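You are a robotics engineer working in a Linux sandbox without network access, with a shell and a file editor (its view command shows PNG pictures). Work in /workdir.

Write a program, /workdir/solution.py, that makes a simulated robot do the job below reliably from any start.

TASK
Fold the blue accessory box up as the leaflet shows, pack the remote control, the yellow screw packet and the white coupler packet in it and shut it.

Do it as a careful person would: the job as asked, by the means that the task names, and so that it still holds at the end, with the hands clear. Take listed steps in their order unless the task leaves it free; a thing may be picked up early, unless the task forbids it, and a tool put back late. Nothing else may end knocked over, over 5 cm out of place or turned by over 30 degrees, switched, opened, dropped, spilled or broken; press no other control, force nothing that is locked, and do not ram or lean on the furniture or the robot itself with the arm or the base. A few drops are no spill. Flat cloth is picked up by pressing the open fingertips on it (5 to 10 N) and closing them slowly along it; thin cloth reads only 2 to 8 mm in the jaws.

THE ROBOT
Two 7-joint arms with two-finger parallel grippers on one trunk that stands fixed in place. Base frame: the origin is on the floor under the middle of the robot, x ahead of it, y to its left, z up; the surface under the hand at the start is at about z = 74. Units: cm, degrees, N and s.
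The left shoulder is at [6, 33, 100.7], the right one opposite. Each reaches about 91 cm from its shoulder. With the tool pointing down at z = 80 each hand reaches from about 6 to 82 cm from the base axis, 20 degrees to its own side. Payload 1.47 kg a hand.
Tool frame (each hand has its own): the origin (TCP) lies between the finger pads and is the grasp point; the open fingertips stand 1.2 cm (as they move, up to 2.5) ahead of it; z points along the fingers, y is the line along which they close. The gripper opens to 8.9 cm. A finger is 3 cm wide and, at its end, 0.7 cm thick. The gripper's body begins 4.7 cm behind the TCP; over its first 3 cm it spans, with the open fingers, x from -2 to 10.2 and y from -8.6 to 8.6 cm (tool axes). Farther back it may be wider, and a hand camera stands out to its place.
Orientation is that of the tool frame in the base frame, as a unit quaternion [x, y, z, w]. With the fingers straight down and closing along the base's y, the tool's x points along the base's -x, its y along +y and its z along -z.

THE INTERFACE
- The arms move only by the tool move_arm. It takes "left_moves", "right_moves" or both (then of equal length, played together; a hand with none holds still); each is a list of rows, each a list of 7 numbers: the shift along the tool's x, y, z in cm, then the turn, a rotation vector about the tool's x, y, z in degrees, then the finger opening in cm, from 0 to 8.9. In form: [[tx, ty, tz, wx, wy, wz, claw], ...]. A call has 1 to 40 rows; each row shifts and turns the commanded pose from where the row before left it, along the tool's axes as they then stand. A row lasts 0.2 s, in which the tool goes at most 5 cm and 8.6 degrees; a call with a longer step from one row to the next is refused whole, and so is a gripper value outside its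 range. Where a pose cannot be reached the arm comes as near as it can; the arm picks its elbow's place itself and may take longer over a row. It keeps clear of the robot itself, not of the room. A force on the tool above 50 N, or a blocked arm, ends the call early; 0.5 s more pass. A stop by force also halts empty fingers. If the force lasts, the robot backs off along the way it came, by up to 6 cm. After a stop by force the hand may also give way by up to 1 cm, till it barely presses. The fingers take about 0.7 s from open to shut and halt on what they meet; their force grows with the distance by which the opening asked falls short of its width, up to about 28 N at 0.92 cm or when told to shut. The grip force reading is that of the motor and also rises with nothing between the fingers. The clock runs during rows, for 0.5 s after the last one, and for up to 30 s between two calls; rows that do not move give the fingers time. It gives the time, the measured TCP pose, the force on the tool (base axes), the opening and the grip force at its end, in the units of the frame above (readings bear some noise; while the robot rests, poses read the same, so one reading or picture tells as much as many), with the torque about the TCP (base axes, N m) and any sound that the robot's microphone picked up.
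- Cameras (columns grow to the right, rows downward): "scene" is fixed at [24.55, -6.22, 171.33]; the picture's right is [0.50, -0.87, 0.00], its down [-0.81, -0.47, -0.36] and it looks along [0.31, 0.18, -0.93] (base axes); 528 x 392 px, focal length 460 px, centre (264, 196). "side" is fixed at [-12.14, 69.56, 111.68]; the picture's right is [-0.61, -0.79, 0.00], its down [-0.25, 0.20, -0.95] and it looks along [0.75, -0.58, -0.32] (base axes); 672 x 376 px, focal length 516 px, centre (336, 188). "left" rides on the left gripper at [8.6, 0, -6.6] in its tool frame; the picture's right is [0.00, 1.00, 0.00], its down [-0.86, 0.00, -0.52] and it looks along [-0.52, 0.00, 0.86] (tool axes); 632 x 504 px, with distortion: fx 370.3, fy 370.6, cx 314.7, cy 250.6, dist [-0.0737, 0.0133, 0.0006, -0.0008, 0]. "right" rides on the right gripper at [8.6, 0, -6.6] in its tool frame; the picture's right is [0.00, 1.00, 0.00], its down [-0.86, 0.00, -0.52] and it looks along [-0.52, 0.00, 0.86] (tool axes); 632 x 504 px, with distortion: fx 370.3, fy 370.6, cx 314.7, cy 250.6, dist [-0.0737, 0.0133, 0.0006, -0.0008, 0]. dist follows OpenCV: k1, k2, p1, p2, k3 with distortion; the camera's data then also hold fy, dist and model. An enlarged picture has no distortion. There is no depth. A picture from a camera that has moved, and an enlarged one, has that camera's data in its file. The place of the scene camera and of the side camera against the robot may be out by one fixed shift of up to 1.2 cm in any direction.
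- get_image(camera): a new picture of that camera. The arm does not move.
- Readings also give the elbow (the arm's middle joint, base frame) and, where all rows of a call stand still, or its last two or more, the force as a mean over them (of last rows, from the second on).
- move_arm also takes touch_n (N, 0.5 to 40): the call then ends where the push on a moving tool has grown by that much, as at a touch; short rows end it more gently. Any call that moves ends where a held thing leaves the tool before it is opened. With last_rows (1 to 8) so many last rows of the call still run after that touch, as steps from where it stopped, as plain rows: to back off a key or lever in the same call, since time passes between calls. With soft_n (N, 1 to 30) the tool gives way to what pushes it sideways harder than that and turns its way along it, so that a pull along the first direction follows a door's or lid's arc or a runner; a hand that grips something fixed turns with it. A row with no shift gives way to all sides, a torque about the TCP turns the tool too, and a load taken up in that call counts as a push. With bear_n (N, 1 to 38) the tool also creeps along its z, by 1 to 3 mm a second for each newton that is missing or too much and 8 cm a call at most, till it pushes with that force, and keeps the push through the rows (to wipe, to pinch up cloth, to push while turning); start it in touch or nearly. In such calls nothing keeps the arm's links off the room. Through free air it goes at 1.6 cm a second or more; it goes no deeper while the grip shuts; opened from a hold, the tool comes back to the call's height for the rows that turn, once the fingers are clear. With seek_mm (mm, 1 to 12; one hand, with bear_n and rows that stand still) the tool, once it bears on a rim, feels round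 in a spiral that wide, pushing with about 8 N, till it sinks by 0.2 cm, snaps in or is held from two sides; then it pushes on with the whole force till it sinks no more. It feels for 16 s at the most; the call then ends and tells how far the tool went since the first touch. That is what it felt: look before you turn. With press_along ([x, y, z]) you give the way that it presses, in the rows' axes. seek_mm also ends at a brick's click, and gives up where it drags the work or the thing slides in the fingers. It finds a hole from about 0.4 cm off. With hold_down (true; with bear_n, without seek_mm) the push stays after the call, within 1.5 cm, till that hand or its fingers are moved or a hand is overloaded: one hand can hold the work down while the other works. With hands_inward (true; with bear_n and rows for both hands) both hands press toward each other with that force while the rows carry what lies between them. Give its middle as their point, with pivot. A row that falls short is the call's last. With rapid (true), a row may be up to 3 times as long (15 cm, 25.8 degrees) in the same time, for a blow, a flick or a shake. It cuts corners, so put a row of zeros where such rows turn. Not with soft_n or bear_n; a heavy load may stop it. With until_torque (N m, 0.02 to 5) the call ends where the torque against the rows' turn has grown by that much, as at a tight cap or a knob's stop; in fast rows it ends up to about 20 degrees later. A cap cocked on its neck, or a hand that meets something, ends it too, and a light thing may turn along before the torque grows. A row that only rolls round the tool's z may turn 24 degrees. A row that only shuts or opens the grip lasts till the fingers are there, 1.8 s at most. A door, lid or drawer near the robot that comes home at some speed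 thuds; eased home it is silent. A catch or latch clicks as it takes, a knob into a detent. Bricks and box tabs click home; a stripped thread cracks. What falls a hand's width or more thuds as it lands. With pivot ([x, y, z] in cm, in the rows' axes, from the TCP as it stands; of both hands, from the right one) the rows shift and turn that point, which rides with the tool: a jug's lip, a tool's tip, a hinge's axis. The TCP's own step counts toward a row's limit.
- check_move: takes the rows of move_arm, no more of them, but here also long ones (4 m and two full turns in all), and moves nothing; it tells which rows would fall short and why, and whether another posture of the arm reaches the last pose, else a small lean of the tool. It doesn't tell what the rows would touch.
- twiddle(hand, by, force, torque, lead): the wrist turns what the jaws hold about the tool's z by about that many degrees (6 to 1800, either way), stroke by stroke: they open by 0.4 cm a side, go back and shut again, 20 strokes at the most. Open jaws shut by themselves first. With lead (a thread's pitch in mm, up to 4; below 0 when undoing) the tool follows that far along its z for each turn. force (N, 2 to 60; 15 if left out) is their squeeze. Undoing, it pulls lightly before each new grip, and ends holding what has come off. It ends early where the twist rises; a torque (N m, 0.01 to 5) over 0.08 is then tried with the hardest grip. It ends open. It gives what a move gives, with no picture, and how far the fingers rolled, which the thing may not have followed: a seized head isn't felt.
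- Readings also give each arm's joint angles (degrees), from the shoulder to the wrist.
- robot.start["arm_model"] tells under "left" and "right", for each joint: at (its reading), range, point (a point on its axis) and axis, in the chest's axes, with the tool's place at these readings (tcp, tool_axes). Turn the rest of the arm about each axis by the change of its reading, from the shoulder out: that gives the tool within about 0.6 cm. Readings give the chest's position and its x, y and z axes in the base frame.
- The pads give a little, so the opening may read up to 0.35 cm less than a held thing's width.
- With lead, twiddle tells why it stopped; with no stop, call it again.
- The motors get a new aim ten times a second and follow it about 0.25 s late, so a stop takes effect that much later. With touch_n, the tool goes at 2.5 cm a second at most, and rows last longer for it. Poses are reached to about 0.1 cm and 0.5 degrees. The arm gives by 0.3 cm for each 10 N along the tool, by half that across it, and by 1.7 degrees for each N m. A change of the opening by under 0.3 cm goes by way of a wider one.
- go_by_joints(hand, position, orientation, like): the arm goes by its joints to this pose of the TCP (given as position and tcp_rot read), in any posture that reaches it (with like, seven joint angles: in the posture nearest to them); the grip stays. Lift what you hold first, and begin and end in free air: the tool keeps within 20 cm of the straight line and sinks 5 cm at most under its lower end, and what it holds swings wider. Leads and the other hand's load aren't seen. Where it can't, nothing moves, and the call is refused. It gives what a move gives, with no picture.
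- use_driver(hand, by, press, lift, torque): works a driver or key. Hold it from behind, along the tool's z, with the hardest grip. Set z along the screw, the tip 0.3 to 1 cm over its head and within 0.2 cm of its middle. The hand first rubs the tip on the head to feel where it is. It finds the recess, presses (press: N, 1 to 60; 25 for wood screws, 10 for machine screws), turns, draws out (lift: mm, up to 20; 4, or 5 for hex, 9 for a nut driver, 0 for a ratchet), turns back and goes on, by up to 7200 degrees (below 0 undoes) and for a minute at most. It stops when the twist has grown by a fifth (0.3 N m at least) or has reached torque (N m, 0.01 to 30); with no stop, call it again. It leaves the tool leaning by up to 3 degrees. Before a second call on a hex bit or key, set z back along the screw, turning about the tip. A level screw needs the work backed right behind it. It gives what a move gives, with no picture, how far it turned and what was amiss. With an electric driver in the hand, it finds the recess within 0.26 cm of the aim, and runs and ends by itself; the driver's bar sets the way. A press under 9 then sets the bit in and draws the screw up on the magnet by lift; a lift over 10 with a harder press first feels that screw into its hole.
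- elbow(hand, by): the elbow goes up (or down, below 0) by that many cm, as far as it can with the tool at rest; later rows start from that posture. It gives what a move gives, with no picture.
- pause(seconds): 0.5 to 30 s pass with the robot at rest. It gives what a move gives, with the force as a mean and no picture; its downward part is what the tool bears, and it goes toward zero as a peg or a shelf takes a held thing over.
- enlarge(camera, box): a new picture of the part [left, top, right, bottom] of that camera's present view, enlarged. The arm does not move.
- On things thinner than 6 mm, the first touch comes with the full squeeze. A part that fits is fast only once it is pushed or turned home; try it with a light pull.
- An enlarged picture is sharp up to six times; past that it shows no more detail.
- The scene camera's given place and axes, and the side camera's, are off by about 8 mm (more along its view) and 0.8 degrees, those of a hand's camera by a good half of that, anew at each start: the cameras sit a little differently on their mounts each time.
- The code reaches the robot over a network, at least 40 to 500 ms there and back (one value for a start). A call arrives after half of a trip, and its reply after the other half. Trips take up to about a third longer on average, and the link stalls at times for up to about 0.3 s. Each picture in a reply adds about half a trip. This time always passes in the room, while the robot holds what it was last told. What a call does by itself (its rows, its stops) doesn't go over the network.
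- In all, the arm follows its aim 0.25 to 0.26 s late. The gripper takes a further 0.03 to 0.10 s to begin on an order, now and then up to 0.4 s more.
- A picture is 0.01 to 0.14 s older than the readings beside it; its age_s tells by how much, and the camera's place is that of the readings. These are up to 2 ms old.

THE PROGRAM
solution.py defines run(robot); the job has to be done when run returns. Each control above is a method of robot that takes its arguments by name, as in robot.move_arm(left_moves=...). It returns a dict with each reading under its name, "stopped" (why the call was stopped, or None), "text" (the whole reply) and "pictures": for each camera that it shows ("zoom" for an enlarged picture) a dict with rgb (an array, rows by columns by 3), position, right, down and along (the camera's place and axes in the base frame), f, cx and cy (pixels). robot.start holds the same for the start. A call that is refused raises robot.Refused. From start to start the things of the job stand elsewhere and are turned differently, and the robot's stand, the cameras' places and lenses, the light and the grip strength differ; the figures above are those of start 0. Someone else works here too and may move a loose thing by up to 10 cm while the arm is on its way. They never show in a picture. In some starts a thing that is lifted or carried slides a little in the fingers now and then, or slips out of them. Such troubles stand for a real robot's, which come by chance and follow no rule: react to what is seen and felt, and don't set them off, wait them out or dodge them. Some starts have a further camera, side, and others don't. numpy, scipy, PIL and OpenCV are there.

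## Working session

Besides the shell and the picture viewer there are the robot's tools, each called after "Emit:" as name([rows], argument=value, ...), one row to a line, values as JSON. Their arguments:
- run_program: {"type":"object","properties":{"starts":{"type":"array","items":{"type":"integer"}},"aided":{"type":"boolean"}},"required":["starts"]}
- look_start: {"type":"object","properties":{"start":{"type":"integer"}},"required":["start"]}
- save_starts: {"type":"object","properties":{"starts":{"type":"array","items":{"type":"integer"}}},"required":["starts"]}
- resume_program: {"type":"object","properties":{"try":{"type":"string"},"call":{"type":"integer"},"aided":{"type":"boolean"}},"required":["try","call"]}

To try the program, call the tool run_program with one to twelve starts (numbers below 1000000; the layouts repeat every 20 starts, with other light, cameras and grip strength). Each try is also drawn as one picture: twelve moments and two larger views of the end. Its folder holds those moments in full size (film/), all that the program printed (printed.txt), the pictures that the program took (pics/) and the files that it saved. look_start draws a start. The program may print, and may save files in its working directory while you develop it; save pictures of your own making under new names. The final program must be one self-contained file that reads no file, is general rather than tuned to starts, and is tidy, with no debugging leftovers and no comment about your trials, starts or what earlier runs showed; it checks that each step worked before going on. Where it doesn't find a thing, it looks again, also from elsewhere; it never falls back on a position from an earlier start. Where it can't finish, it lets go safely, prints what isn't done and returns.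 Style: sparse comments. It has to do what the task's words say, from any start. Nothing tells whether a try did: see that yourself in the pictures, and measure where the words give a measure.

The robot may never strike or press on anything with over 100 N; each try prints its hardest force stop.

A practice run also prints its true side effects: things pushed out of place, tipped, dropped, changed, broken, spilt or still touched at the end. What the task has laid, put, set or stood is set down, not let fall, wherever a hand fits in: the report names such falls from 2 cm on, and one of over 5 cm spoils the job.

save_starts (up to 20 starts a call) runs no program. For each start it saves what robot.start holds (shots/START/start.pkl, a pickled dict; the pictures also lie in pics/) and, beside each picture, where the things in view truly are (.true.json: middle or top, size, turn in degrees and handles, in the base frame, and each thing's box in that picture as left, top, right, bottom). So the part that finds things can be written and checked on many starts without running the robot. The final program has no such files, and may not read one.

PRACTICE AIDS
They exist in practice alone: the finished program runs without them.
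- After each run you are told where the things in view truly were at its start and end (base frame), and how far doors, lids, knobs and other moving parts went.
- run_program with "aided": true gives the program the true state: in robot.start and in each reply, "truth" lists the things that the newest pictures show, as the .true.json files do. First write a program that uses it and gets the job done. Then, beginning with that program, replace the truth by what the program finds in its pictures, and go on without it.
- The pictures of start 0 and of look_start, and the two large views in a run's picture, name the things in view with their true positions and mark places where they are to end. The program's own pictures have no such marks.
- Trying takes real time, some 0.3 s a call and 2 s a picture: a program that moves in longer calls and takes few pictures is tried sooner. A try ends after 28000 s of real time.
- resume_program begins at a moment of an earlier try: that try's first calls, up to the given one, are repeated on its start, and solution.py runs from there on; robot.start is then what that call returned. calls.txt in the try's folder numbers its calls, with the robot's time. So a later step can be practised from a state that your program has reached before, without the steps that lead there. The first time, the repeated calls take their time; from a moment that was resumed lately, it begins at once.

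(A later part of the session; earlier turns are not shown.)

```bash
cd /workdir; cat p1.py
```

```text
def blank():
    """Each panel's parent and outline; the outline's closing edge is the crease to the parent."""
    def across(*half):
        return [*half, *[(u, -v) for u, v in half[::-1]]]

    def along(s, *half):
        return [*[(u, s * v) for u, v in half], *[(-u, s * v) for u, v in half[::-1]]]

    ear = [(6.52, 9.5), (6.58, 15.13), (11.65, 15.13), (13, 12.7), (13.24, 9.5)]
    wing = [(13.7, 8.7), (13.8, 9.3), (14.35, 10.97), (15.6, 12.6), (17.1, 13.9), (18.85, 15.03), (22.48, 15.03), (24.75, 8.7)]
    panels = {'floor': (None, across((-6.15, 9.83), (6.15, 9.83))),
              'front': ('floor', across((-6.15, 9.5), (-13.4, 9.5))),
              'back': ('floor', across((6.15, 9.5), (13.45, 9.5))),
              'lid': ('back', across((13.45, 8.7), (25.4, 8.7))),
              'flap': ('lid', across((25.4, 8.27), (30, 8.22), (31.4, 7.65), (32.03, 6.4)))}
    for s, side in HAND.items():
        panels[side + ' front ear'] = 'front', [(-u, s * v) for u, v in ear]
        panels[side + ' back ear'] = 'back', [(u, s * v) for u, v in ear]
        panels[side + ' wing'] = 'lid', [(u, s * v) for u, v in wing]
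        panels[side + ' outer'] = 'floor', along(s, (6.25, 9.83), (6.25, 17.14))
        panels[side + ' rim'] = side + ' outer', along(s, (5.85, 17.14), (5.85, 17.8))
        panels[side + ' inner'] = side + ' rim', along(s, (5.85, 17.8), (5.57, 24.81))
    return panels


class Card:
    """The blank as a tree of convex slabs. Its state is x, y, yaw and a fold angle for each panel."""

    def __init__(self):
        panels = blank()
        self.names = list(panels)
        self.parents = [self.names.index(parent or 'floor') for parent, _ in panels.values()]
        self.outlines = [np.pad(outline, ((0, 0), (0, 1))) for _, outline in panels.values()]
        self.planes, self.painted = np.zeros((len(panels), 10, 4)), np.ones((len(panels), 10), bool)
        self.planes[:] = 0, 0, 1, CARD / 2
        self.planes[:, 9, 2] = -1
        self.hinges, marks = [], []
        for i, outline in enumerate(self.outlines):
            for k, (a, b) in enumerate(zip(outline, np.roll(outline, -1, 0))):
                out = unit(np.cross(b - a, Z))
                out *= np.sign(out @ (a - outline.mean(0)))
                self.planes[i, k] = *out, out @ a
                beyond = ((a + b) / 2 + 0.05 * out)[:2]
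                self.painted[i, k] = any(cv2.pointPolygonTest(np.float32(o[:, :2]), beyond, False) > 0 for o in self.outlines)
                n = max(1, round(np.linalg.norm(b - a) / 0.8))
                marks += [[i, *(a + (b - a) * (j + 0.5) / n + face * Z), *unit(b - a)] for j in range(n) for face in (CARD / 2, -CARD / 2)]
            self.hinges.append(np.cross(Z, out))
        marks = np.array(marks)
        self.owner, self.marks, self.tangents = marks[:, 0].astype(int), marks[:, 1:4], marks[:, 4:]

    def frames(self, state):
        R, t = [rot(Z, state[2])], [np.array([*state[:2], TABLE + CARD / 2])]
        folds = Rot.from_rotvec(self.hinges * state[3:, None], degrees=True).as_matrix()
        for parent, outline, fold in list(zip(self.parents, self.outlines, folds))[1:]:
            R.append(R[parent] @ fold)
            t.append(t[parent] + (R[parent] - R[-1]) @ outline[0])
        return np.array(R), np.array(t)

    def points(self, state, which=slice(None)):
        R, t = self.frames(state)
        return np.einsum('nij,nj->ni', R[self.owner[which]], self.marks[which]) + t[self.owner[which]]

    def cast(self, R, t, eye, rays):
        """The depth at which each ray first meets the card, and whether the card is blue there."""
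        normals = np.einsum('pij,pkj->pki', R, self.planes[..., :3])
        room = self.planes[..., 3] + np.einsum('pki,pi->pk', normals, t - eye)
        slope = (np.float32(rays) @ np.float32(normals.reshape(-1, 3).T)).reshape(len(rays), *room.shape) + np.float32(1e-9)
        depth = np.float32(room) / slope
        enter, leave = np.where(slope < 0, depth, 0), np.where(slope > 0, depth, np.inf).min(2)
        hits = np.where(enter.max(2) < leave, enter.max(2), np.inf)
        n, panel = np.arange(len(rays)), hits.argmin(1)
        return hits[n, panel], self.painted[panel, enter[n, panel].argmax(1)] & np.isfinite(hits[n, panel])

    def match(self, state, view, offset, reach, which=None):
        """Pairs the marks that should lie on a border of the blue with the nearest such border in the picture."""
        R, t = self.frames(state)
        eye, axes = view.frame(offset)
        points = self.points(state)
        px, depth = view.project(points, offset)
        wanted = (depth > 5) & (px > 3).all(1) & (px < view.size - 4).all(1)
        i = np.flatnonzero(wanted if which is None else wanted & which)
        step = view.project(points[i] + 0.1 * np.einsum('nij,nj->ni', R[self.owner[i]], self.tangents[i]), offset)[0] - px[i]
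        normal = step[:, ::-1] * [1, -1] / (np.linalg.norm(step, axis=1, keepdims=True) + 1e-9)
        (d0, blue0), (d1, blue1) = [self.cast(R, t, eye, view.rays(px[i] + k * normal, axes)) for k in (-0.3, 0.3)]
        keep = (blue0 != blue1) & (np.minimum(d0, d1) > depth[i] - 0.5)
        i, normal = i[keep], (normal * np.where(blue0, 1, -1)[:, None])[keep]
        scale = depth[i] / view.f
        offsets = np.maximum(reach / scale, 2)[:, None] * np.linspace(-1, 1, 41)
        blue = view.sample(view.blue, px[i, None] + offsets[..., None] * normal[:, None])
        a, b = blue[:, :-1], blue[:, 1:]
        with np.errstate(all='ignore'):
            crossing = np.where((a > 0) & (b <= 0), offsets[:, :-1] + np.diff(offsets) * a / (a - b), np.inf)
        shift = crossing[np.arange(len(i)), np.abs(crossing).argmin(1)]
        found = np.isfinite(shift)
        i, normal, scale, shift = i[found], normal[found], scale[found], shift[found]
        tint = view.sample(view.tint, px[i, None] + (shift[:, None] + np.arange(-3, 4))[..., None] * normal[:, None])
        fall = np.nan_to_num(np.diff(tint)).clip(None, -1e-3) ** 2
        shift += fall @ np.arange(-2.5, 3) / fall.sum(1)
        return i, normal * scale[:, None], px[i] + shift[:, None] * normal, np.r_[shift * scale, np.full((~found).sum(), np.inf)]


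class View:
    def __init__(self, camera, picture):
        self.camera, self.f, self.centre = camera, picture['f'], np.array([picture['cx'], picture['cy']]) - 0.5
        self.position = np.array(picture['position'], float)
        self.axes = np.column_stack([picture['right'], picture['down'], picture['along']])
        rgb = np.float32(picture['rgb'])
        if 'dist' in picture:
            K = [np.array([[self.f, 0, self.centre[0]], [0, fy, self.centre[1]], [0, 0, 1]]) for fy in (picture['fy'], self.f)]
            rgb = cv2.undistort(rgb, K[0], np.array(picture['dist'], float), None, K[1])
        self.rgb, self.size = cv2.GaussianBlur(rgb, (0, 0), 0.6), np.array(rgb.shape[1::-1])
        r, g, b = np.moveaxis(self.rgb, 2, 0)
        self.blue = np.minimum(b - r, 2.5 * (b - g)) / (r + g + b + 40) - 0.08
        self.tint = b - r

    def frame(self, offset):
        return self.position + self.axes @ offset[:3], self.axes @ Rot.from_rotvec(offset[3:], degrees=True).as_matrix()

    def project(self, points, offset):
        eye, axes = self.frame(offset)
        p = (points - eye) @ axes
        return self.centre + self.f * p[..., :2] / np.maximum(p[..., 2:], 1e-3), p[..., 2]

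    def rays(self, px, axes):
        return np.pad((px - self.centre) / self.f, ((0, 0), (0, 1)), constant_values=1) @ axes.T

    def sample(self, image, px):
        if not px.size:
            return np.zeros(px.shape[:2] + image.shape[2:])
        return cv2.remap(image, np.float32(px), None, cv2.INTER_LINEAR, borderValue=(np.nan,) * 3)


CAMERAS = ['scene', 'left', 'right']
MOUNT_SPREAD = [[1, 1, 1.5, 0.8, 0.8, 0.8]] + 2 * [[0.4, 0.4, 0.4, 0.45, 0.45, 0.45]]


class Tracker:
    """Keeps the card's state and the cameras' mounting errors, fitted to pictures."""

    def __init__(self):
        self.card = Card()
        self.state, self.offsets = np.zeros(3 + len(self.card.names)), np.zeros((3, 6))

    def index(self, panel):
        return 3 + self.card.names.index(panel)

    def __getitem__(self, panel):
        return self.state[self.index(panel)]

    def __setitem__(self, panel, angle):
        self.state[self.index(panel)] = angle

    def set(self, angles):
        for panel, angle in angles.items():
            self[panel] = angle

    def offset(self, view):
        return self.offsets[CAMERAS.index(view.camera)]

    def share(self, views, state):
        """The part of the expected borders that the pictures show."""
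        misses = np.concatenate([self.card.match(state, v, self.offset(v), 0.3)[3] for v in views])
        return np.mean(np.abs(np.r_[misses, 1]) < 0.2)

    def search(self, view):
        """Slides and turns the card's silhouette over a plan view of the blue."""
        grid = np.stack([*np.meshgrid(np.arange(0, 110, 0.5), np.arange(-50, 70, 0.5)), np.full((240, 220), TABLE)], -1)
        blue = np.float32(view.sample(view.blue, view.project(grid, self.offset(view))[0]) > 0)
        eye, best = view.frame(self.offset(view))[0], (-np.inf,)
        for yaw in range(-60, 61, 3):
            shape = np.zeros((141, 141), np.float32)
            for outline, R, t in zip(self.card.outlines, *self.card.frames(np.r_[self.state[:2], yaw, self.state[3:]])):
                p = outline @ R.T + t - eye
                p = (eye + p * (TABLE - eye[2]) / p[:, 2:])[:, :2] - self.state[:2]
                cv2.fillPoly(shape, [np.int32(np.round(2 * p + 70))], 1)
            score = cv2.filter2D(blue, -1, 2 * shape - cv2.dilate(shape, np.ones((7, 7))), borderType=cv2.BORDER_CONSTANT) / shape.sum()
            best = max(best, (score.max(), *grid.reshape(-1, 3)[score.argmax(), :2], yaw))
        if best[0] > 0.3:
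            self.state[:3] = best[1:]
        return best[0] > 0.3

    def sweep(self, views, panel):
        """Takes the angle of a panel that the pictures support best."""
        riders = [self.card.names.index(panel)]
        for i, parent in enumerate(self.card.parents):
            riders += [i] * (parent in riders)

        expected = self[panel]

        def support(angle):
            self[panel] = angle
            misses = [self.card.match(self.state, v, self.offset(v), 0.4, np.isin(self.card.owner, riders))[3] for v in views]
            return (np.clip(1 - (np.concatenate(misses) / 0.3) ** 2, 0, 1) - 0.3).sum() - 0.1 * min(abs(angle - expected), 30)
        self[panel] = max([expected, *range(-24 * ('wing' in panel), 125, 1 if panel == 'back' else 3)], key=support)

    def fit(self, views, spread, reach=1.0, calibrate=False):
        """Robust Gauss-Newton fit; spread tells how far each part of the state may be off."""
        n = len(self.state)
        spread = np.r_[spread, np.ravel(MOUNT_SPREAD) * calibrate]
        prior = np.r_[self.state, np.zeros(self.offsets.size)]
        free = np.flatnonzero(spread)
        for reach in np.r_[np.geomspace(reach, 0.25, 6), 0.25]:
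            pairs = [(v, *self.card.match(self.state, v, self.offset(v), reach)[:3]) for v in views]

            def misses(x):
                points, offsets = self.card.points(x[:n]), x[n:].reshape(3, 6)
                return np.concatenate([((v.project(points[i], offsets[CAMERAS.index(v.camera)])[0] - px) * normal).sum(1)
                                       for v, i, normal, px in pairs])
            x = np.r_[self.state, self.offsets.ravel()]
            r = misses(x)
            J = np.column_stack([(misses(x + 1e-3 * np.eye(len(x))[k]) - r) / 1e-3 for k in free])
            change = np.zeros(len(free))
            for k in (1, 0.5, 0.3):
                w = 1 / ((r + J @ change) ** 2 + (k * reach) ** 2) / 4
                H = J.T @ (J * w[:, None]) + np.diag(spread[free] ** -2.0)
                change = np.linalg.solve(H, (prior - x)[free] / spread[free] ** 2 - J.T @ (w * r))
            x[free] += change
            self.state, self.offsets = x[:n], x[n:].reshape(3, 6)
        self.shares = [self.share([v], self.state) for v in views]
        return self.shares

    def candidates(self, view, name, near, radius, z):
        """Places and directions where a plan view roughly looks like one of the goods."""
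        length, width, height = GOODS[name]
        steps = np.arange(-radius - 7, radius + 7, 1 / 3)
        plan = steps + 1j * steps[:, None]
        grid = np.stack([plan.real + near[0], plan.imag + near[1], np.full(plan.shape, z + height)], -1)
        rgb = np.log(np.nan_to_num(view.sample(view.rgb, view.project(grid, self.offset(view))[0]), nan=100) + 10)
        grey, red = detail(rgb[..., 1], 0.6, 4.5), detail(rgb[..., 0] - rgb[..., 1], 0.6, 3).clip(0, 0.3)
        patch, scores = (np.arange(-21, 22) + 1j * np.arange(-21, 22)[:, None]) / 3, []
        for az in range(0, 360, 8):
            p = patch * np.exp(-1j * np.radians(az))
            out = np.maximum(abs(p.real) - length / 2, abs(p.imag) - width / 2)
            weight = out < (-0.3 if 'remote' in name else 0.7)
            weight, key = weight / weight.sum(), abs(p - RED_KEY) < 0.4
            pattern = detail(np.where(out < 0, print_of(name, p), -0.8 * ('packet' in name)), 0.6, 4.5)
            spread = (cv2.filter2D(grey ** 2, -1, weight) + 3e-4) * (pattern ** 2 * weight).sum()
            scores.append(cv2.filter2D(grey, -1, pattern * weight) / np.sqrt(spread))
            if 'remote' in name:
                scores[-1] += cv2.filter2D(red, -1, key / key.sum())
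        score = (np.max(scores, 0) - cv2.blur(off_colour(name, rgb), (7, 7)) / 2) * (abs(plan) < radius)
        for _ in range(6):
            best = np.unravel_index(score.argmax(), score.shape)
            if score[best] > 0.3:
                yield *grid[best][:2], z, 8 * np.argmax(scores, 0)[best]
            score[abs(plan - plan[best]) < 1] = 0

    def settle(self, view, name, x, y, z, az, floors, shift, turn):
        """Moves the print and outline of one of the goods to where they match best."""
        length, width, height = GOODS[name]
        k = np.linspace(-1, 1, 7)
        tries = np.stack(np.meshgrid(x + shift * k, y + shift * k, floors, az + turn * k[::2]), -1).reshape(-1, 4)

        def sampled(p):
            p = p * np.exp(1j * np.radians(tries[:, 3:]))
            p = np.stack([p.real + tries[:, :1], p.imag + tries[:, 1:2], 0 * p.real + tries[:, 2:3] + height], -1)
            return np.log(view.sample(view.rgb, view.project(p, self.offset(view))[0]) + 10)

        border = np.array([[[t * length + 0.5j * s * width, 1j * s], [0.5 * s * length + 1j * t * width, s]]
                           for t in np.linspace(-0.42, 0.42, 10) for s in (1, -1)]).reshape(-1, 2)
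        blur = max(0.1, shift / 5)
        score = np.nan_to_num(np.linalg.norm(sampled(border @ [1, blur]) - sampled(border @ [1, -blur]), axis=2)).clip(0, 0.5).mean(1)
        face = length * np.linspace(-0.48, 0.48, 42) + 1j * width * np.linspace(-0.48, 0.48, 21)[:, None]
        rgb = sampled(face.ravel()).reshape(-1, *face.shape, 3)
        shown = np.isfinite(rgb[..., 1])
        rgb[~shown] = np.nanmean(np.r_[rgb.ravel(), 4])
        score -= off_colour(name, np.median(rgb, (1, 2)))
        cells = np.array([0, 21 / width, 42 / length])
        for size in (0.1, 0.2):
            a, b = [detail(c, size * cells, 5 * size * cells) * shown for c in (rgb[..., 1], print_of(name, face)[None])]
            score += (a * b).sum((1, 2)) / np.sqrt((a ** 2 + 3e-4).sum((1, 2)) * (b ** 2 + 3e-4).sum((1, 2)) / shown.mean((1, 2)).clip(0.1))
        return score.max(), *tries[score.argmax()]

    def find(self, view, name, near, radius, floors):
        """Middle of the underside and direction of one of the goods, lying level on one of the floors."""
        fits = [self.settle(view, name, *place, floors, 0.6, 6) for z in floors for place in self.candidates(view, name, near, radius, z)]
        if fits:
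            score, *place = self.settle(view, name, *max(fits)[1:], floors, 0.2, 1.5)
            self.quality = score
            if score > 1.6:
                return np.array(place)
        return None


def detail(image, fine, coarse):
    return gaussian_filter(image, fine) - gaussian_filter(image, coarse)


def off_colour(name, log_rgb):
    yellow = np.clip((log_rgb[..., 1] - log_rgb[..., 2] - 0.3) / 0.4, 0, 1)
    return abs(yellow - ('yellow' in name))


def print_of(name, p):
    """The brightness of the top of one of the goods at places given as complex numbers."""
    length, width, _ = GOODS[name]
    a, b = abs(p.real), p.imag
    if 'remote' in name:
        keys = (np.hypot((p.real + 0.25) % 1.1 - 0.55, (b + 0.55) % 1.1 - 0.55) < 0.28) & (abs(p.real + 2.45) < 2.2) & (abs(b) < 1.6)
        return (keys | (abs(abs(p - 1.5) - 0.85) < 0.35)) + 0.5 * ((abs(p.real - 4.1) < 0.25) & (abs(b - 0.6) < 0.9)) - 0.35 * ((a > 5.15) | (abs(b) > 1.7))
    band = abs(b - width / 2 + 0.78)
    words = (a < 1.7) & (abs(b + 0.88) < 0.27) | (a < 1.25) & (abs(b + 0.03) < 0.27)
    return 0.8 * ((a < 1.4) & (band < 0.3)) - ((a < length / 2 - 0.2) & (band < 0.6)) - 0.4 * words
```

```bash
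cd /workdir; cat p2.py; cat dev.py
```

```text
def in_rows(paths, step, turn):
    """Cuts the hands' paths into an equal number of short steps."""
    track = {s: [] for s in paths}
    for i in range(1, max(map(len, paths.values()))):
        legs = {s: (path[min(i - 1, len(path) - 1)], path[min(i, len(path) - 1)]) for s, path in paths.items()}
        n = 1
        for a, b in legs.values():
            way, angle = np.linalg.norm((b - a)[:3]), abs(b[3] - a[3]) + np.linalg.norm((b - a)[4:6])
            n = max(n, way / step, angle / turn, (way + abs(tip_reach(b[6]) - tip_reach(a[6]))) / 4.4)
        n = int(np.ceil(n - 1e-6))
        for s, (a, b) in legs.items():
            for k in range(1, n + 1):
                q = a + (b - a) * k / n
                # The gripper takes smaller changes by way of a wider opening.
                if abs(b[6] - a[6]) < 0.31 * n:
                    q[6] = a[6] + np.clip(b[6] - a[6], -0.31 * k, 0.31 * k)
                track[s].append(q)
    return track


class Arms:
    """Moves the fingertips through poses given in the box's frame: u to the lid, v to the left, z up from the table."""

    def __init__(self, robot):
        self.robot, self.last, self.clicks = robot, robot.start, 0
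        self.origin, self.axes = TABLE * Z, np.eye(3)
        self.p, self.R, self.gap, self.adrift = {}, {}, {}, {}
        for s in HAND:
            self.sync(s)
            gap = self.opening(s)
            self.gap[s] = min(gap, 8.9) if gap > 0.1 else 0.0

    def local(self, point):
        return self.axes.T @ (point - self.origin)

    def sync(self, s):
        self.p[s] = np.array(self.last[HAND[s] + '_position'], float)
        self.R[s] = Rot.from_quat(self.last[HAND[s] + '_tcp_rot']).as_matrix()
        self.adrift[s] = False

    def opening(self, s):
        return self.last[HAND[s] + '_finger_gap']

    def force(self, s):
        return self.axes.T @ self.last.get(HAND[s] + '_mean force', self.last[HAND[s] + '_ft_force'])

    def at(self, s, measured=False):
        p, R, gap = self.p[s], self.R[s], self.gap[s]
        if measured:
            p, gap = self.last[HAND[s] + '_position'], self.opening(s)
            R = Rot.from_quat(self.last[HAND[s] + '_tcp_rot']).as_matrix()
        az, lean = tool_angles(self.axes.T @ R, 180 + 140 * s)
        return pose(self.local(p + R[:, 2] * tip_reach(gap)), az, lean, gap)

    def row(self, s, q):
        R = self.axes @ tool_axes(q[3], q[4:6])
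        p = self.origin + self.axes @ q[:3] - R[:, 2] * tip_reach(q[6])
        row = [*(self.R[s].T @ (p - self.p[s])), *Rot.from_matrix(self.R[s].T @ R).as_rotvec(degrees=True), np.clip(q[6], 0, 8.9)]
        self.p[s], self.R[s], self.gap[s] = p, R, row[6]
        return [round(float(x), 5) for x in row]

    def go(self, paths, step=3.5, turn=8.0, rest=0, holding=False, **options):
        track = in_rows({s: np.vstack([self.at(s), *np.atleast_2d(path)]) for s, path in paths.items()}, step, turn)
        track = {s: rows + rows[-1:] * rest for s, rows in track.items()}
        for first in range(0, max(map(len, track.values())), 40):
            moves = {HAND[s] + '_moves': [self.row(s, q) for q in rows[first:first + 40]] for s, rows in track.items()}
            self.last = self.robot.move_arm(**moves, **options)
            self.clicks += str(self.last.get('heard')).count('click')
            stop = self.last['stopped'] or ''
            failed = stop or 'out of reach' in self.last['text']
            if failed or 'bear_n' in options:
                for s in track:
                    self.sync(s)
                    self.adrift[s] = True
            # Card that springs off a finger counts as a lost thing, too.
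            if 'left the tool' in stop and not holding:
                first += int((re.findall(r'row (\d+)', stop) or [40])[0])
                return self.go({s: rows[first:] or rows[-1:] for s, rows in track.items()}, step, turn, **options)
            if failed:
                return False
        return True

    def free(self, paths, **options):
        """A move that ends in free air, where the commanded pose can be read off again."""
        done = self.go(paths, rest=1, **options)
        for s in paths:
            if self.adrift[s]:
                self.sync(s)
        return done

    def bear(self, s, force, along, path=None, rows=6, **options):
        along = self.R[s].T @ self.axes @ unit(along)
        return self.go({s: self.at(s) if path is None else path}, rest=rows, bear_n=force,
                       press_along=[float(x) for x in along], **options)

    def reach_height(self, s, z, limit=40):
        """Brings a loaded hand, which gives under its load, to a measured height."""
        for _ in range(5):
            short, force = z - self.at(s, True)[2], self.force(s)[2]
            if abs(short) < 0.06 or (short < 0 and force > limit):
                break
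            self.go({s: moved(self.at(s), dz=np.clip(short, -0.3, 0.4) + (short > 0) * max(0, force - 10) / 45)}, step=0.25, rest=2)
        self.sync(s)

    def home(self, s):
        self.last = self.robot.go_by_joints(
            hand=HAND[s], position=HOME[s], like=[0, -27, 0, 132, 0, 75, 0],
            orientation=[float(x) for x in Rot.from_matrix(tool_axes(0, (0, 0))).as_quat()])
        self.sync(s)

    def park(self, s):
        q = self.at(s)
        q = moved(q, z=max(q[2], 13))
        aside = moved(q, dv=s * max(0, 24 - s * q[1]))
        self.free({s: [q, aside, pose(self.local(HOME[s] - 1.5 * Z), mirror(360, s), gap=q[6])]}, step=4.5)
        self.home(s)

    def lift_off(self, s, z=12):
        goal = moved(self.at(s), z=z)
        self.free({s: goal}) or self.free({s: goal})

    def let_go(self, s, gap=5):
        q = moved(self.at(s), gap=gap)
        self.free({s: [q, moved(q, z=10)]}, step=1.2)

    def hold_down(self, s, u, v, az, gap, lean=(0, 0), force=26, brace=(0, 0)):
        q = pose([u, v, 0.8 + 1.3 * sin(np.hypot(*lean))], az, lean, gap)
        if not self.free({s: [moved(q, z=max(10, self.at(s)[2])), moved(q, z=3.5), q]}):
            return False
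        self.bear(s, force, -Z, rows=7, hold_down=True)
        slack = np.clip((self.force(s)[:2] + brace) / STIFF, -1.2, 1.2)
        self.bear(s, force, -Z, moved(self.at(s), *slack), rows=2, step=0.25, hold_down=True)
        return self.force(s)[2] > force / 2


import sys, cv2, pickle, os, time, glob, json; sys.path.insert(0,'/workdir')
from main import *
import main
np.set_printoptions(precision=2, suppress=True, linewidth=200)
KEY={'fw':'front','bw':'back','l':'lid','tf':'flap'}
for c,h in(('l','left'),('r','right')): KEY.update({c+'fe':h+' front ear',c+'be':h+' back ear',c+'lw':h+' wing',c+'ow':h+' outer',c+'wt':h+' rim',c+'iw':h+' inner'})
def key(n): return ''.join(w[0] for w in n[19:].split())
import builtins
LINES=[]
def print(*a):
    LINES.append(' '.join(map(str,a)))
class Spy:
    def __init__(s,r): s.r=r; s.start=r.start; s.n=0; s.log=[('start',{},{a:b for a,b in r.start.items() if a not in('pictures','truth')})]; s.Refused=r.Refused; s.tr={}; s.pics=[]; s.t0=time.time()
    def __getattr__(s,k):
        f=getattr(s.r,k)
        def g(**kw):
            s.n+=1; o=f(**kw)
            if k not in('get_image','enlarge'):
                s.log.append((k,kw,{a:b for a,b in o.items() if a not in('pictures','truth')},s.n,{(key(t['name']) if 'now' in t else t['name'][:3]):(t['now'] if 'now' in t else [*t['centre'],t['yaw']+90,t['tilt']]) for t in o.get('truth') or [] if 'now' in t or 'centre' in t and t['name'][:3] in('blu','yel','whi','rem')})); s.tr={}
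                e=[l for l in o['text'].split('\n') if not l.startswith(('stops so far','t:','left_','right_','chest','left joints','right joints'))]
                if e and 'changed by as much' not in e[0]: print('   >>',s.n,' '.join(e).replace('out of reach, approached as far as the arm can','short').replace('; the commanded pose is now the measured one','').replace('the arm would','')[:150])
            else:
                p=dict(next(iter(o['pictures'].values()))); p['rgb']=cv2.imencode('.png',p['rgb'])[1]; s.pics.append((kw['camera'],p))
            s.tr.update({t['name']:t for t in o.get('truth') or []})
            return o
        return g
class Dev(Job):
    peep=False; fix=False; quiet=('landed',)
    def __init__(s,robot,n0=0):
        r=Spy(robot); r.n=n0; s.rec=[]; s.mem={}
        if 'scene' not in robot.start.get('pictures',{}): r.start=dict(robot.start,pictures=robot.get_image(camera='scene')['pictures'])
        super().__init__(r)
    def work(s): s.survey(); s.build(); s.pack(); s.close()
    drops={}
    fails={(53.2,9.9):(0,1),(47.3,22.7):(1,1),(38.7,15.6):(1,0),(48.3,26.6):(0,1)}
    def fine(s):
        if not hasattr(s,'todo'): s.todo=next((list(d) for k,d in s.fails.items() if np.linalg.norm(s.rec[0]['state'][:2]-k)<0.8),[0,0])
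        k=int(bool(s.locked))
        if s.todo[k]: s.todo[k]=0; print('TEST RETRY',k); return False
        return True
    def pack(s):
        y0=s.rec[0]['state'][:2]
        s.drop=next((dict(d) for k,d in s.drops.items() if np.linalg.norm(y0-k)<0.8),{}); super().pack()
    def fetch(s,name):
        v=s.drop.pop(name[:3],None)
        if v is None: return super().fetch(name)
        q=pose([-2.2 if v<-10 else -0.6,v,13],0,(-25,0),s.gap[-1]); s.go({-1:s.route(q)},holding=True); s.go({-1:moved(q,gap=7)},rest=4); print('TEST DROP',name,v); return False
    def true(s):
        T=s.robot.tr; b=T.get('blue accessory box'); A={KEY[key(n)]:t['now'] for n,t in T.items() if 'now' in t and n.startswith('blue')}
        return (np.r_[b['centre'][:2],b['yaw']+90] if b else None),A
    def look(s,*a,**k):
        s.prior=s.seen.state.copy(); s.robot.pics=s.robot.pics[-1:] if k.get('views') else []
        return super().look(*a,**k)
    def note(s,tag,h=None,extra=None):
        o=f'[{s.robot.n}] {tag}:'; S=s.seen; inv={v:k for k,v in KEY.items()}
        if extra is None:
            for k in ([h] if h else HAND): o+=f' {HAND[k][0]}{s.at(k,True)[:3].round(1)} F{s.force(k).round()} g{s.opening(k):.2f}'+(f" {s.last[HAND[k]+'_finger_force']:.0f}N" if s.opening(k)>.1 else '')
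            if s.peep and (s.peep is True or tag in s.peep): s.robot.get_image(camera='scene')
            P,A=s.true(); ch={k:v for k,v in A.items() if abs(v-s.mem.get(k,0))>(0.9 if k in('front','back') else 2.5)}; s.mem.update(ch)
            o+=' '+' '.join(f'{inv[k]}={v:.0f}' for k,v in ch.items())
            if P is not None and abs(P-S.state[:3]).max()>0.6: o+=f' box{(P-S.state[:3]).round(1)}'
            if tag not in s.quiet: print(o)
            return
        P,A=s.true(); T=dict(s.robot.tr)
        s.rec.append(dict(tag=tag,n=s.robot.n,pics=s.robot.pics,truth=T,prior=getattr(s,'prior',None),state=S.state.copy(),offsets=S.offsets.copy(),extra=extra,goods=dict(s.goods),
                          p=dict(s.p),R=dict(s.R),gap=dict(s.gap))); s.robot.pics=[]
        if tag in('look','survey'):
            o+=f' {S.state[:3].round(1)} sh{np.round(S.shares,1)}'
            if P is not None:
                e=S.state[:3]-P; o+=f' e{e.round(2)}'
                if abs(e[:2]).max()>0.6 or abs(e[2])>2: o+=' OFF'
            for k in S.card.names[1:]:
                if k in A and (k in extra or abs(A[k]-S[k])>(2 if k in('front','back') else 5)) or k in extra: o+=f' {inv[k]}={S[k]:.1f}/{A.get(k,np.nan):.0f}'
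                if k in A and abs(A[k]-S[k])>(4 if k in('front','back') else 9): o+='!'
            s.mem.update(A)
        else:
            for name,place,*_ in ([(n,s.goods.get(n)) for n in extra] if tag=='goods' else [extra]):
                t=T.get(name); o+=f' {name[:3]}'
                if place is None: o+=' NONE'
                elif tag in('held','stowed'): o+=f' {s.local(place[:3]).round(2)} az{place[3]-S.state[2]:.0f}'
                if t:
                    g=np.r_[t['centre'][:2],t['foot_top_z'][0],t['yaw']+90]
                    if place is None: o+=str(g)
                    else:
                        e=place-g; e[3]=(e[3]+90)%180-90; o+=f' e{e.round(1)}'
                        if abs(e[:3]).max()>(2 if tag=='goods' else 0.7) or abs(e[3])>8: o+=' OFF'
                    if t['tilt']: o+=f" tilt{t['tilt']}"
        print(o)
    def save(s):
        pickle.dump(s.robot.log,open('log.pkl','wb')); pickle.dump(s.rec,open('rec.pkl','wb')); print('t',s.last['t'],'real',round(time.time()-s.robot.t0))
    def restore(s,run,n):
        r=[x for x in pickle.load(open(glob.glob(f'/workdir/runs/{run}*/rec.pkl')[0],'rb')) if x['n']<=n][-1]
        s.seen.state,s.seen.offsets,s.goods=r['state'],r['offsets'],r['goods']; s.adopt()
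        L=[x for x in pickle.load(open(glob.glob(f'/workdir/runs/{run}*/log.pkl')[0],'rb'))[1:] if x[3]<=n]
        for k in HAND:
            g=[x[1][HAND[k]+'_moves'][-1][6] for x in L if HAND[k]+'_moves' in x[1]]
            if g: s.gap[k]=g[-1]
class Dry(Job):
    def __init__(s,robot):
        super().__init__(robot); s.T=robot.things
        def find(view,name,near,radius,floors):
            t=s.T[name]
            return np.r_[t['centre'][:2],75,t['yaw']+90] if radius>10 else np.r_[near[:2],floors[0],s.seen.state[2]]
        b=s.T['blue accessory box']
        def search(v): s.seen.state[:3]=*b['centre'][:2],b['yaw']+90; return True
        s.slid=lambda *a:0; s.holds=lambda w:True; s.seen.find=find; s.seen.search=search; s.seen.fit=lambda *a,**k:[1]
    def work(s): s.survey(); s.build(); s.pack(); s.close()
    def view(s,c): return None
    def close_up(s,p): return None
    def look(s,*a,**k): s.seen.set(k.get('guesses',[{}])[0]); return 0
    def opening(s,k):
        g=super().opening(k); return 0.9 if sys._getframe(1).f_code.co_name=='right_side' else 0.2 if g<0.05 else g+1 if sys._getframe(1).f_code.co_name=='holds' else g
    def note(s,tag,*a): s.clicks+=tag=='pressed'
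    def land(s,k): pass
    def fine(s):
        s.nf=getattr(s,'nf',0)+1; return s.nf%2==0 or not os.environ.get('RETRY')
    def hold_down(s,*a,**k): super().hold_down(*a,**k); return True
def guarded(j,f):
    try: f()
    except GiveUp as e: print('GIVEUP',e); isinstance(j,Dry) and builtins.print('GIVEUP',e,file=sys.stderr); j.withdraw()
    finally:
        if hasattr(j,'save'): j.save(); open('dbg.txt','w').write('\n'.join(LINES)+'\n'); builtins.print('\n'.join(LINES[-2:]))
```

```bash
cd /workdir; sed -n 1,380p p3.py
```

```text
class Job(Arms):
    def __init__(self, robot):
        super().__init__(robot)
        self.seen, self.goods, self.locked = Tracker(), {}, []
        self.scene = View('scene', robot.start['pictures']['scene'])

    def note(self, *a): pass

    def view(self, camera):
        return View(camera, self.robot.get_image(camera=camera)['pictures'][camera])

    def close_up(self, points):
        px = self.scene.project(points, self.seen.offset(self.scene))[0]
        box = np.clip([px.min(0) - 14, px.max(0) + 14], [[0, 0], [40, 40]], [self.scene.size - 40, self.scene.size])
        return View('scene', self.robot.enlarge(camera='scene', box=[int(x) for x in box.ravel()])['pictures']['zoom'])

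    def adopt(self):
        self.origin, self.axes = np.array([*self.seen.state[:2], TABLE]), rot(Z, self.seen.state[2])

    def look(self, *hands, check=(), guesses=({},), views=()):
        """Fits the box to new pictures. The panels to check may stand at any angle; of the guesses, the best is taken."""
        seen, before = self.seen, self.seen.state.copy()
        views = [*views, self.close_up(seen.card.points(before)), *[self.view(HAND[s]) for s in hands]]
        spread = np.r_[1.5, 1.5, 3, np.where(before[3:], 8, 2)]
        spread[[seen.index(panel) for panel in self.locked]] = 0
        fits = []
        for afresh in (False, True):
            for guess in guesses:
                seen.state = before.copy()
                seen.set(guess)
                if not afresh or seen.search(views[-1]):
                    fits.append((max(seen.fit(views, spread, 2 if afresh or guess else 1.5)), seen.state))
            if afresh or max(share for share, _ in fits) > 0.45:
                break
            views.append(self.view('scene'))
        seen.state = max((state for _, state in fits), key=lambda state: seen.share(views, state))
        for panel in check:
            seen.sweep(views, panel)
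        if check:
            seen.fit(views, spread, 0.6)
        self.adopt()
        self.note('look', views, [*check, *guesses[0]])
        return np.linalg.norm(seen.state[:2] - before[:2])

    def survey(self):
        """Finds the flat blank and calibrates the cameras on it."""
        for s in (1, -1, 1):
            with suppress(self.robot.Refused):
                self.home(s)
        spread = np.r_[3, 3, 5, np.zeros(len(self.seen.card.names))]
        for attempt in range(3):
            self.seen.state[:2] = 42, 16
            scene = self.view('scene')
            if not self.seen.search(scene):
                self.free({s: moved(self.at(s), du=-5, dv=6 * s) for s in HAND})
                continue
            self.seen.fit([scene], spread, 2.5)
            self.adopt()
            views = [self.close_up(self.seen.card.points(self.seen.state))]
            for s, target in ((1, (6, 7, 0)), (-1, (-2, -11, 0))):
                for az in (450, 270):
                    self.free({s: peek(np.array(target), mirror(az, s), (0, 0), 32)}, step=4.5)
                    views.append(self.view(HAND[s]))
                self.park(s)
            shares = self.seen.fit(views, spread, 3, calibrate=True)
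            self.adopt()
            self.note('survey', views, ())
            if np.median(shares) > 0.6 and min(shares) > 0.25:
                return
        raise GiveUp('the flat box was not found')

    def spot_goods(self, names):
        view = self.close_up(np.array([[x, y, TABLE] for x in (35, 88) for y in (-34, 22)]))
        for name in names:
            self.goods.pop(name, None)
            place = self.seen.find(view, name, (62, -6), 36, [TABLE + 1])
            if place is not None:
                self.goods[name] = place
        self.note('goods', [view], names)

    def pry(self, s, edge, inward, radius, az, lean, force, top):
        """Bends a flat panel up by the friction of the shut fingers on its edge, and lets it spring back."""
        def corner(a, deep, z=0.0):
            p = np.array([*edge, z]) + radius * inward + (radius - deep) * (sin(a) * Z - cos(a) * inward)
            return pose(p + 1.1 * sin(np.hypot(*lean)) * Z, az, lean, 0, inward, FINGER)

        start = corner(0, -0.7, 0.45)
        self.free({s: [moved(start, z=max(8, self.at(s)[2])), moved(start, z=3), start]})
        self.bear(s, 4, -Z, rows=8)
        z, deep = self.at(s)[2] + 0.03 - corner(0, 0)[2], 0.4
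        # The blank may lie so near the table's edge that the fingers find nothing under them.
        if z < -0.2:
            z = 0.0
            self.go({s: [corner(0, -0.8, 0.3), corner(0, -0.1, 0.3), corner(0, 0, z)]}, step=0.3)
        self.note('table', s)
        for _ in range(5):
            self.go({s: corner(0, deep, z)}, step=0.3, rest=2)
            push = -self.force(s) @ inward - 0.4 * self.force(s)[2]
            stuck_on_table = (corner(0, 0) - self.at(s, True))[:3] @ inward > 0.4
            if stuck_on_table:
                z += 0.08
            elif push > 2.5:
                break
            else:
                deep += 0.3
        deep += (force - push) / STIFF
        path, a = [corner(0, deep, z + 0.1)], 0
        while a < top:
            a += np.degrees(np.interp(radius * sin(a), [0, 1, 2], [0.25, 0.4, 0.6]) / radius)
            path.append(corner(a, deep, z + 0.1))
        self.go({s: path})
        self.note('pried', s)
        self.free({s: [corner(0.8 * top, deep), corner(0.6 * top, -0.3), corner(0.4 * top, -1.5)]}, step=1)

    def front_wall(self):
        v, side = -7, -15
        hinge = np.array([-HALF_U, v, 0.15])

        def under(a, out=0.0):
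            q = pose(hinge + rot(Y, a) @ [-FRONT_H - out, 0, -0.15], 90, (-10, side), 0, X, RIB)
            return drawn_back(q, np.interp(a, [20, 60], [-1.5, -2]))

        def push(a, r=5.5):
            return pose(hinge + rot(Y, a) @ [-r, 0, -0.15], 90, (-12, side), 0, X, FINGER)

        for force in (12, 13, 15, 17):
            self.free({-1: pose([-15, v, 12], 90, (0, side)), 1: pose([3.5, v + 4, 14], 360, gap=8)}, step=4.5)
            self.look()
            if self.hold_down(1, 4.0, v + 4, 360, 8, brace=(-6, 0)) and self.look(-1) < 1:
                if self.seen['front'] < 14:
                    self.pry(-1, (-HALF_U - FRONT_H, v), X, FRONT_H, 90, (0, side), force, 50)
                    self.seen['front'] = 21
                    self.look(-1, check=['front'])
                if self.seen['front'] > 14:
                    a = min(self.seen['front'], 45)
                    path = [under(a, 1), under(a)] + [under(b, -0.3) for b in np.linspace(a, 62, 4)[1:]]
                    self.go({-1: path}, step=0.7)
                    self.go({-1: [push(a) for a in (80, 92, 105, 118)]}, step=1, rest=2)
                    self.note('front over', -1)
                    self.free({-1: [push(a) for a in (105, 90, 70, 55)] + [moved(push(55), du=-1, dv=-4, z=14)]})
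                    self.seen['front'] = 65
            self.lift_off(1)
            self.look(-1, check=['front'])
            if self.seen['front'] > 50:
                return
            self.lift_off(-1)
        raise GiveUp('the front wall did not come up')

    def pinches(self, s):
        return 0.08 < self.opening(s) < 0.6

    def pinch_front(self, s):
        """Takes hold of the front wall and stands it upright, unless the hand has it already."""
        for _ in range(5):
            if self.pinches(s):
                return
            if self.seen['lid'] > 25:
                break
            if self.at(s)[2] < 9:
                self.let_go(s)
                self.park(s)
                self.look(check=['front'])
            q = pose([-HALF_U, s * 3, 3.4], 180 + 270 * s)
            wide = moved(q, du=-np.interp(self.seen['front'], [65, 90], [1.8, 1]), gap=7.5)
            self.free({s: [moved(wide, z=max(12, self.at(s)[2])), moved(wide, z=11)]})
            if self.look(s) < 1 and self.go({s: wide}, touch_n=12):
                self.go({s: [moved(q, du=-0.4, gap=2.5), q]}, step=0.5, rest=3)
                self.note('pinched', s)
                if self.pinches(s):
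                    self.seen['front'] = 90
                    return self.land(s)
        raise GiveUp('the front wall could not be gripped')

    def land(self, s):
        """Stands the held box on the table, wherever it now sits in the fingers."""
        q = self.at(s)
        self.go({s: moved(q, z=self.at(s, True)[2] + 0.3)}, rest=2)
        self.go({s: moved(q, dz=-2)}, step=0.15, touch_n=13)
        self.go({s: moved(q, z=self.at(s, True)[2] - 0.1)}, rest=1)
        self.note('landed', s)

    def carry(self, s, x, y, yaw):
        q, shift = self.at(s), self.local([x, y, TABLE])
        goal = moved(turned(q, np.zeros(3), Z, yaw - self.seen.state[2]), *shift)
        self.go({s: [moved(q, dz=0.3), moved(goal, dz=0.3), goal]}, step=2, turn=4)
        self.seen.state[:3] = x, y, yaw
        self.adopt()
        self.land(s)

    def bring(self, x, y, yaw):
        for _ in range(3):
            self.pinch_front(1)
            self.carry(1, x, y, yaw)
            if self.pinches(1):
                return
        raise GiveUp('the box could not be moved')

    def tilt_front(self, s, *angles, **options):
        grip = self.at(s)
        z = tool_axes(grip[3], grip[4:6])[:, 2]
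        self.go({s: [turned(grip, np.array([-HALF_U, 0, 0.15]), Y, a - 90 - np.degrees(np.arctan2(-z[0], -z[2]))) for a in angles]}, **options)
        self.seen['front'] = angles[-1]

    def back_wall(self):
        """With the back wall held flat, the floor is swung up and over it by the front wall."""
        front, back = np.array([-HALF_U, 0, 0.15]), np.array([HALF_U, 0, 0.15])
        beside = pose([11, -18, 15], 0, (4, -22))

        def swung(a, tilt=None):
            q = turned(grip, front, Y, np.interp(a, [70, 135], [0, 22]) if tilt is None else tilt)
            return moved(q, *(back + rot(Y, a) @ (front - back) - front))

        for _ in range(3):
            self.pinch_front(1)
            grip, rest = self.at(1), self.seen['back']
            if rest > 10:
                self.go({1: [swung(a) for a in np.linspace(0, rest + 12, 7)]}, step=1.5)
            self.free({-1: beside}, step=4.5)
            if not self.hold_down(-1, 12.4, -6.5, 0, 0, beside[4:6], 20):
                raise GiveUp('the back wall could not be held down')
            self.go({1: [swung(a) for a in (*range(10, 91, 10), 97) if a > rest + 12 or rest <= 10]}, step=1.2)
            # Friction on the table has to hold the crease in place once the other hand has left.
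            for _ in range(4):
                self.bear(1, 16, -Z, moved(self.at(1), dv=np.clip(self.force(1)[1] / STIFF, -0.5, 0.5)), hold_down=True)
                self.note('back 97', 1)
                if self.force(1)[2] > 13 and abs(self.force(1)[1]) < 2.5:
                    break
            sag = self.at(1) - swung(97)
            q = self.at(-1)
            self.free({-1: [moved(q, z=4), moved(q, du=3, dv=-10, z=15), moved(beside, 2, -14, 3)]})
            self.note('back free', 1)
            self.bear(1, 13, -Z, swung(102) + sag, rows=0, step=0.6)
            self.bear(1, 9, -Z, [swung(a) + sag for a in (107, 112)], rows=0, step=0.6)
            self.note('back 112', 1)
            rise = max(0, sag[2])
            self.go({1: [moved(swung(a), dz=rise) for a in (120, 128, 136)]}, step=0.8, rest=20)
            self.note('back over', 1)
            # On the way back the floor hangs free and is swung ahead, so that it lands on its underside.
            for way in (((124, 15), (112, 6), (100, -6), (88, -16)), ((75, -20), (60, -16), (45, -8), (30, 0), (15, 0), (0, 0))):
                self.free({1: [moved(swung(a, tilt), dz=rise + 1.2 * sin(a)) for a, tilt in way]}, step=2)
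            self.land(1)
            self.seen['back'] = 60
            self.look(1, -1, check=['back'])
            if self.seen['back'] > 55:
                self.pinch_front(1)
                self.tilt_front(1, 105, 120, 135, turn=5, rest=15)
                self.tilt_front(1, 120, 105, 90)
                return
        raise GiveUp('the back wall did not come up')

    def workplace(self, start):
        """Where both hands reach round the box, with its right side clear of the goods' board."""
        y, x = max(14, start[1] - 7), 43
        for name, (gx, gy, _, az) in self.goods.items():
            if gy < y:
                x = min(x, gx - 8.2 * abs(cos(az)) - 3.3 * abs(sin(az)) - 7.3)
        return max(x, start[0] - 8, 40), y, 0

    def walls(self, start):
        self.front_wall()
        self.park(-1)
        near = self.origin - self.axes[:, 0] * np.clip(self.origin[0] - 41, 0, 6.5)
        near -= self.axes[:, 1] * np.clip(np.linalg.norm((near + self.axes @ [12.4, -6.5, 0])[:2] - SHOULDER) - 71, 0, 4)
        if np.linalg.norm(near - self.origin) > 1:
            self.bring(*near[:2], self.seen.state[2])
        self.back_wall()
        self.park(-1)
        self.bring(*self.workplace(start))

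    def ear(self, s, wall):
        """Pushes an ear in past square. The back wall is not held, and rises and sinks with the push."""
        back = wall > 0

        def push(a, off=0.0):
            stand = 65 if off and back else np.interp(a, [0, 45, 90, 150], [83, 88, 83, 65]) if back else 90
            up, inward = np.array([wall * cos(stand), 0, sin(stand)]), np.array([-wall * sin(stand), 0, cos(stand)])
            az = mirror(375 if back else 360, s)
            lean = (np.interp(a, [0, 15, 45], [0, -8, -15]), s * 52) if back else (-12 * (a > 40), 25 * s)
            x, y, _ = tool_axes(az, lean).T
            out = s * Y * sin(a) - inward * cos(a)
            p = [wall * HALF_U, s * 9.5, 0.15] + (np.interp(a, [0, 70], [3.4, 2.2]) + 1.8 * off * back) * up
            p += np.interp(a, [30, 70], [4.4, 4]) * (s * Y * cos(a) + inward * sin(a))
            return pose(p + out * (off + 0.15 + 1.5 * abs(x @ out) + FINGER * abs(y @ out)), az, lean)

        self.free({s: [drawn_back(push(0, 1), 15), push(0, 1)]})
        self.go({s: [push(a) for a in (*range(0, 151, 15), 162)]}, step=1.2, rest=8)
        self.note('ear over', s)
        self.free({s: [push(a) for a in (130, 110, 90, 70)] + [drawn_back(push(70), 12)]}, step=2)
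        self.seen[HAND[s] + (' back ear' if back else ' front ear')] = 88

    def nudge_back(self, s):
        """Lifts the back wall by the lid; it stays as far up as its crease lets it."""
        def behind(a, v=11.5):
            p = [HALF_U, s * v, 0.15] + 12.5 * (X * cos(a) + Z * sin(a)) + 1.7 * (X * sin(a) - Z * cos(a))
            return pose(p, mirror(360, s), (8, 50 * s))
        self.free({s: [behind(60, 21), behind(48, 21), behind(48)]})
        self.go({s: [behind(a) for a in (60, 70, 80, 88, 94)]}, step=1.5, rest=6)
        self.free({s: [behind(84), behind(72), behind(62), behind(62, 22)]}, step=1)
        self.note('nudge off', s)
        self.seen['back'] = 72

    def inspect(self, s, *check, **options):
        self.free({s: peek(np.array([-1, 9 * s, 4]), mirror(450, s), (0, 12 * s), 24, 0)}, step=4.5)
        self.look(s, -s, check=check, **options)

    def ears(self, s):
        names = HAND[s] + ' front ear', HAND[s] + ' back ear'
        for _ in range(3):
            self.pinch_front(-s)
            if self.seen[names[0]] < 75:
                self.ear(s, -1)
            if self.seen[names[1]] < 75:
                self.nudge_back(s)
                self.ear(s, 1)
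            self.land(-s)
            self.nudge_back(s)
            self.inspect(s, *names)
            if min(self.seen[name] for name in names) > 75:
                return self.park(s)
        raise GiveUp(f'the {HAND[s]} ears did not stay in')

    def pinch_ears(self):
        """Pinches the tips of both right ears and draws them down to the floor, which stands both walls up."""
        corner = (rot(Y, 90 - self.seen['back']) @ [-5.63, 0, 0.43])[2] + 0.15
        grip = pose([0.5, -9.55, corner], 180)
        self.free({-1: [moved(grip, z=14, gap=3.5), moved(grip, gap=3.5)]}, step=4.5)
        self.go({-1: grip}, rest=6)
        self.note('ears pinched', -1)
        for force, rock in ((26, 0), (33, 0), (37, 4), (38, 6), (38, 6)):
            q = self.at(-1)
            if q[2] > 0.6:
                # Under load the arm gives way inwards, which would twist the ears in the fingers.
                q = moved(q, dv=np.clip(grip[1] - q[1] - 0.025 * (force - self.force(-1)[2]), -0.7, 0.3))
                path = [turned(q, q[:3] + 0.8 * Z, Y, a) for a in (0, rock, -rock, 0)]
                self.bear(-1, force, [-0.15, 0, -1], path, rows=5, step=0.15, turn=2)
                self.note('drag')
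        self.reach_height(-1, max(self.at(-1)[2], 0.3) + 0.45)
        self.go({-1: moved(self.at(-1), dv=np.clip(grip[1] - self.at(-1)[1], -1, 1))}, step=0.3)
        self.tilt_front(1, 87.5)
        self.note('eased')
        self.let_go(1, 4)
        self.seen.set({'front': 87, 'back': 87})
        self.inspect(1, 'front', 'back')

    def hands_off(self, s):
        self.let_go(s, 4)
        self.park(s)
        self.park(-s)
        self.look(check=['front', 'back'])

    def upright(self):
        return 81.5 < self.seen['front'] < 93 and 81.5 < self.seen['back'] < 93

    def raise_side(self, s):
        """The other hand rolls the box, so that this one gets under the side wall and lifts it."""
        roll, pivot, grip = 15, np.array([0, -s * 10, 0]), self.at(-s)
        crease, outer = np.array([0, s * HALF_V, 0.15]), HAND[s] + ' outer'

        def hook(r, a, lean, out=0.0):
            tip = pivot + rot(s * X, r) @ (crease - pivot) + (15.2 + out) * (s * Y * cos(a) + Z * sin(a))
            return at_side(s, s * tip[1] - HALF_V - 3.2 * sin(lean), tip[2] - 3.2 * cos(lean), lean, 0, RIB, 12 * (1 - r / roll))

        def holder(r):
            return turned(grip, pivot, s * X, r)

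        self.free({-s: [holder(roll / 2), holder(roll)], s: moved(hook(roll, 6, 50, 5), z=20)})
        self.free({s: [hook(roll, 6, 50, 4), hook(roll, 6, 50)]})
        self.note('rolled')
        plan = [(roll, 24, 50), (11, 33, 48), (7, 43, 44), (3, 53, 38), (0, 62, 32)]
        self.go({-s: [holder(r) for r, _, _ in plan], s: [hook(*p) for p in plan]}, step=1.5)
        self.note('side 60')
        self.seen.set({outer: 56, HAND[s] + ' rim': 7, HAND[s] + ' inner': 6})
        if self.look(s, -s, check=[outer, 'back']) < 1.2 and 45 < self.seen[outer] < 70 and self.upright() and self.fine():
            return True
        self.free({s: drawn_back(self.at(s), 12)}, step=1.5)
        self.park(s)
        self.seen.set({outer: 25 * (self.seen[outer] > 20), HAND[s] + ' rim': 1, HAND[s] + ' inner': 1})
        return False

    def fine(self): return True
```

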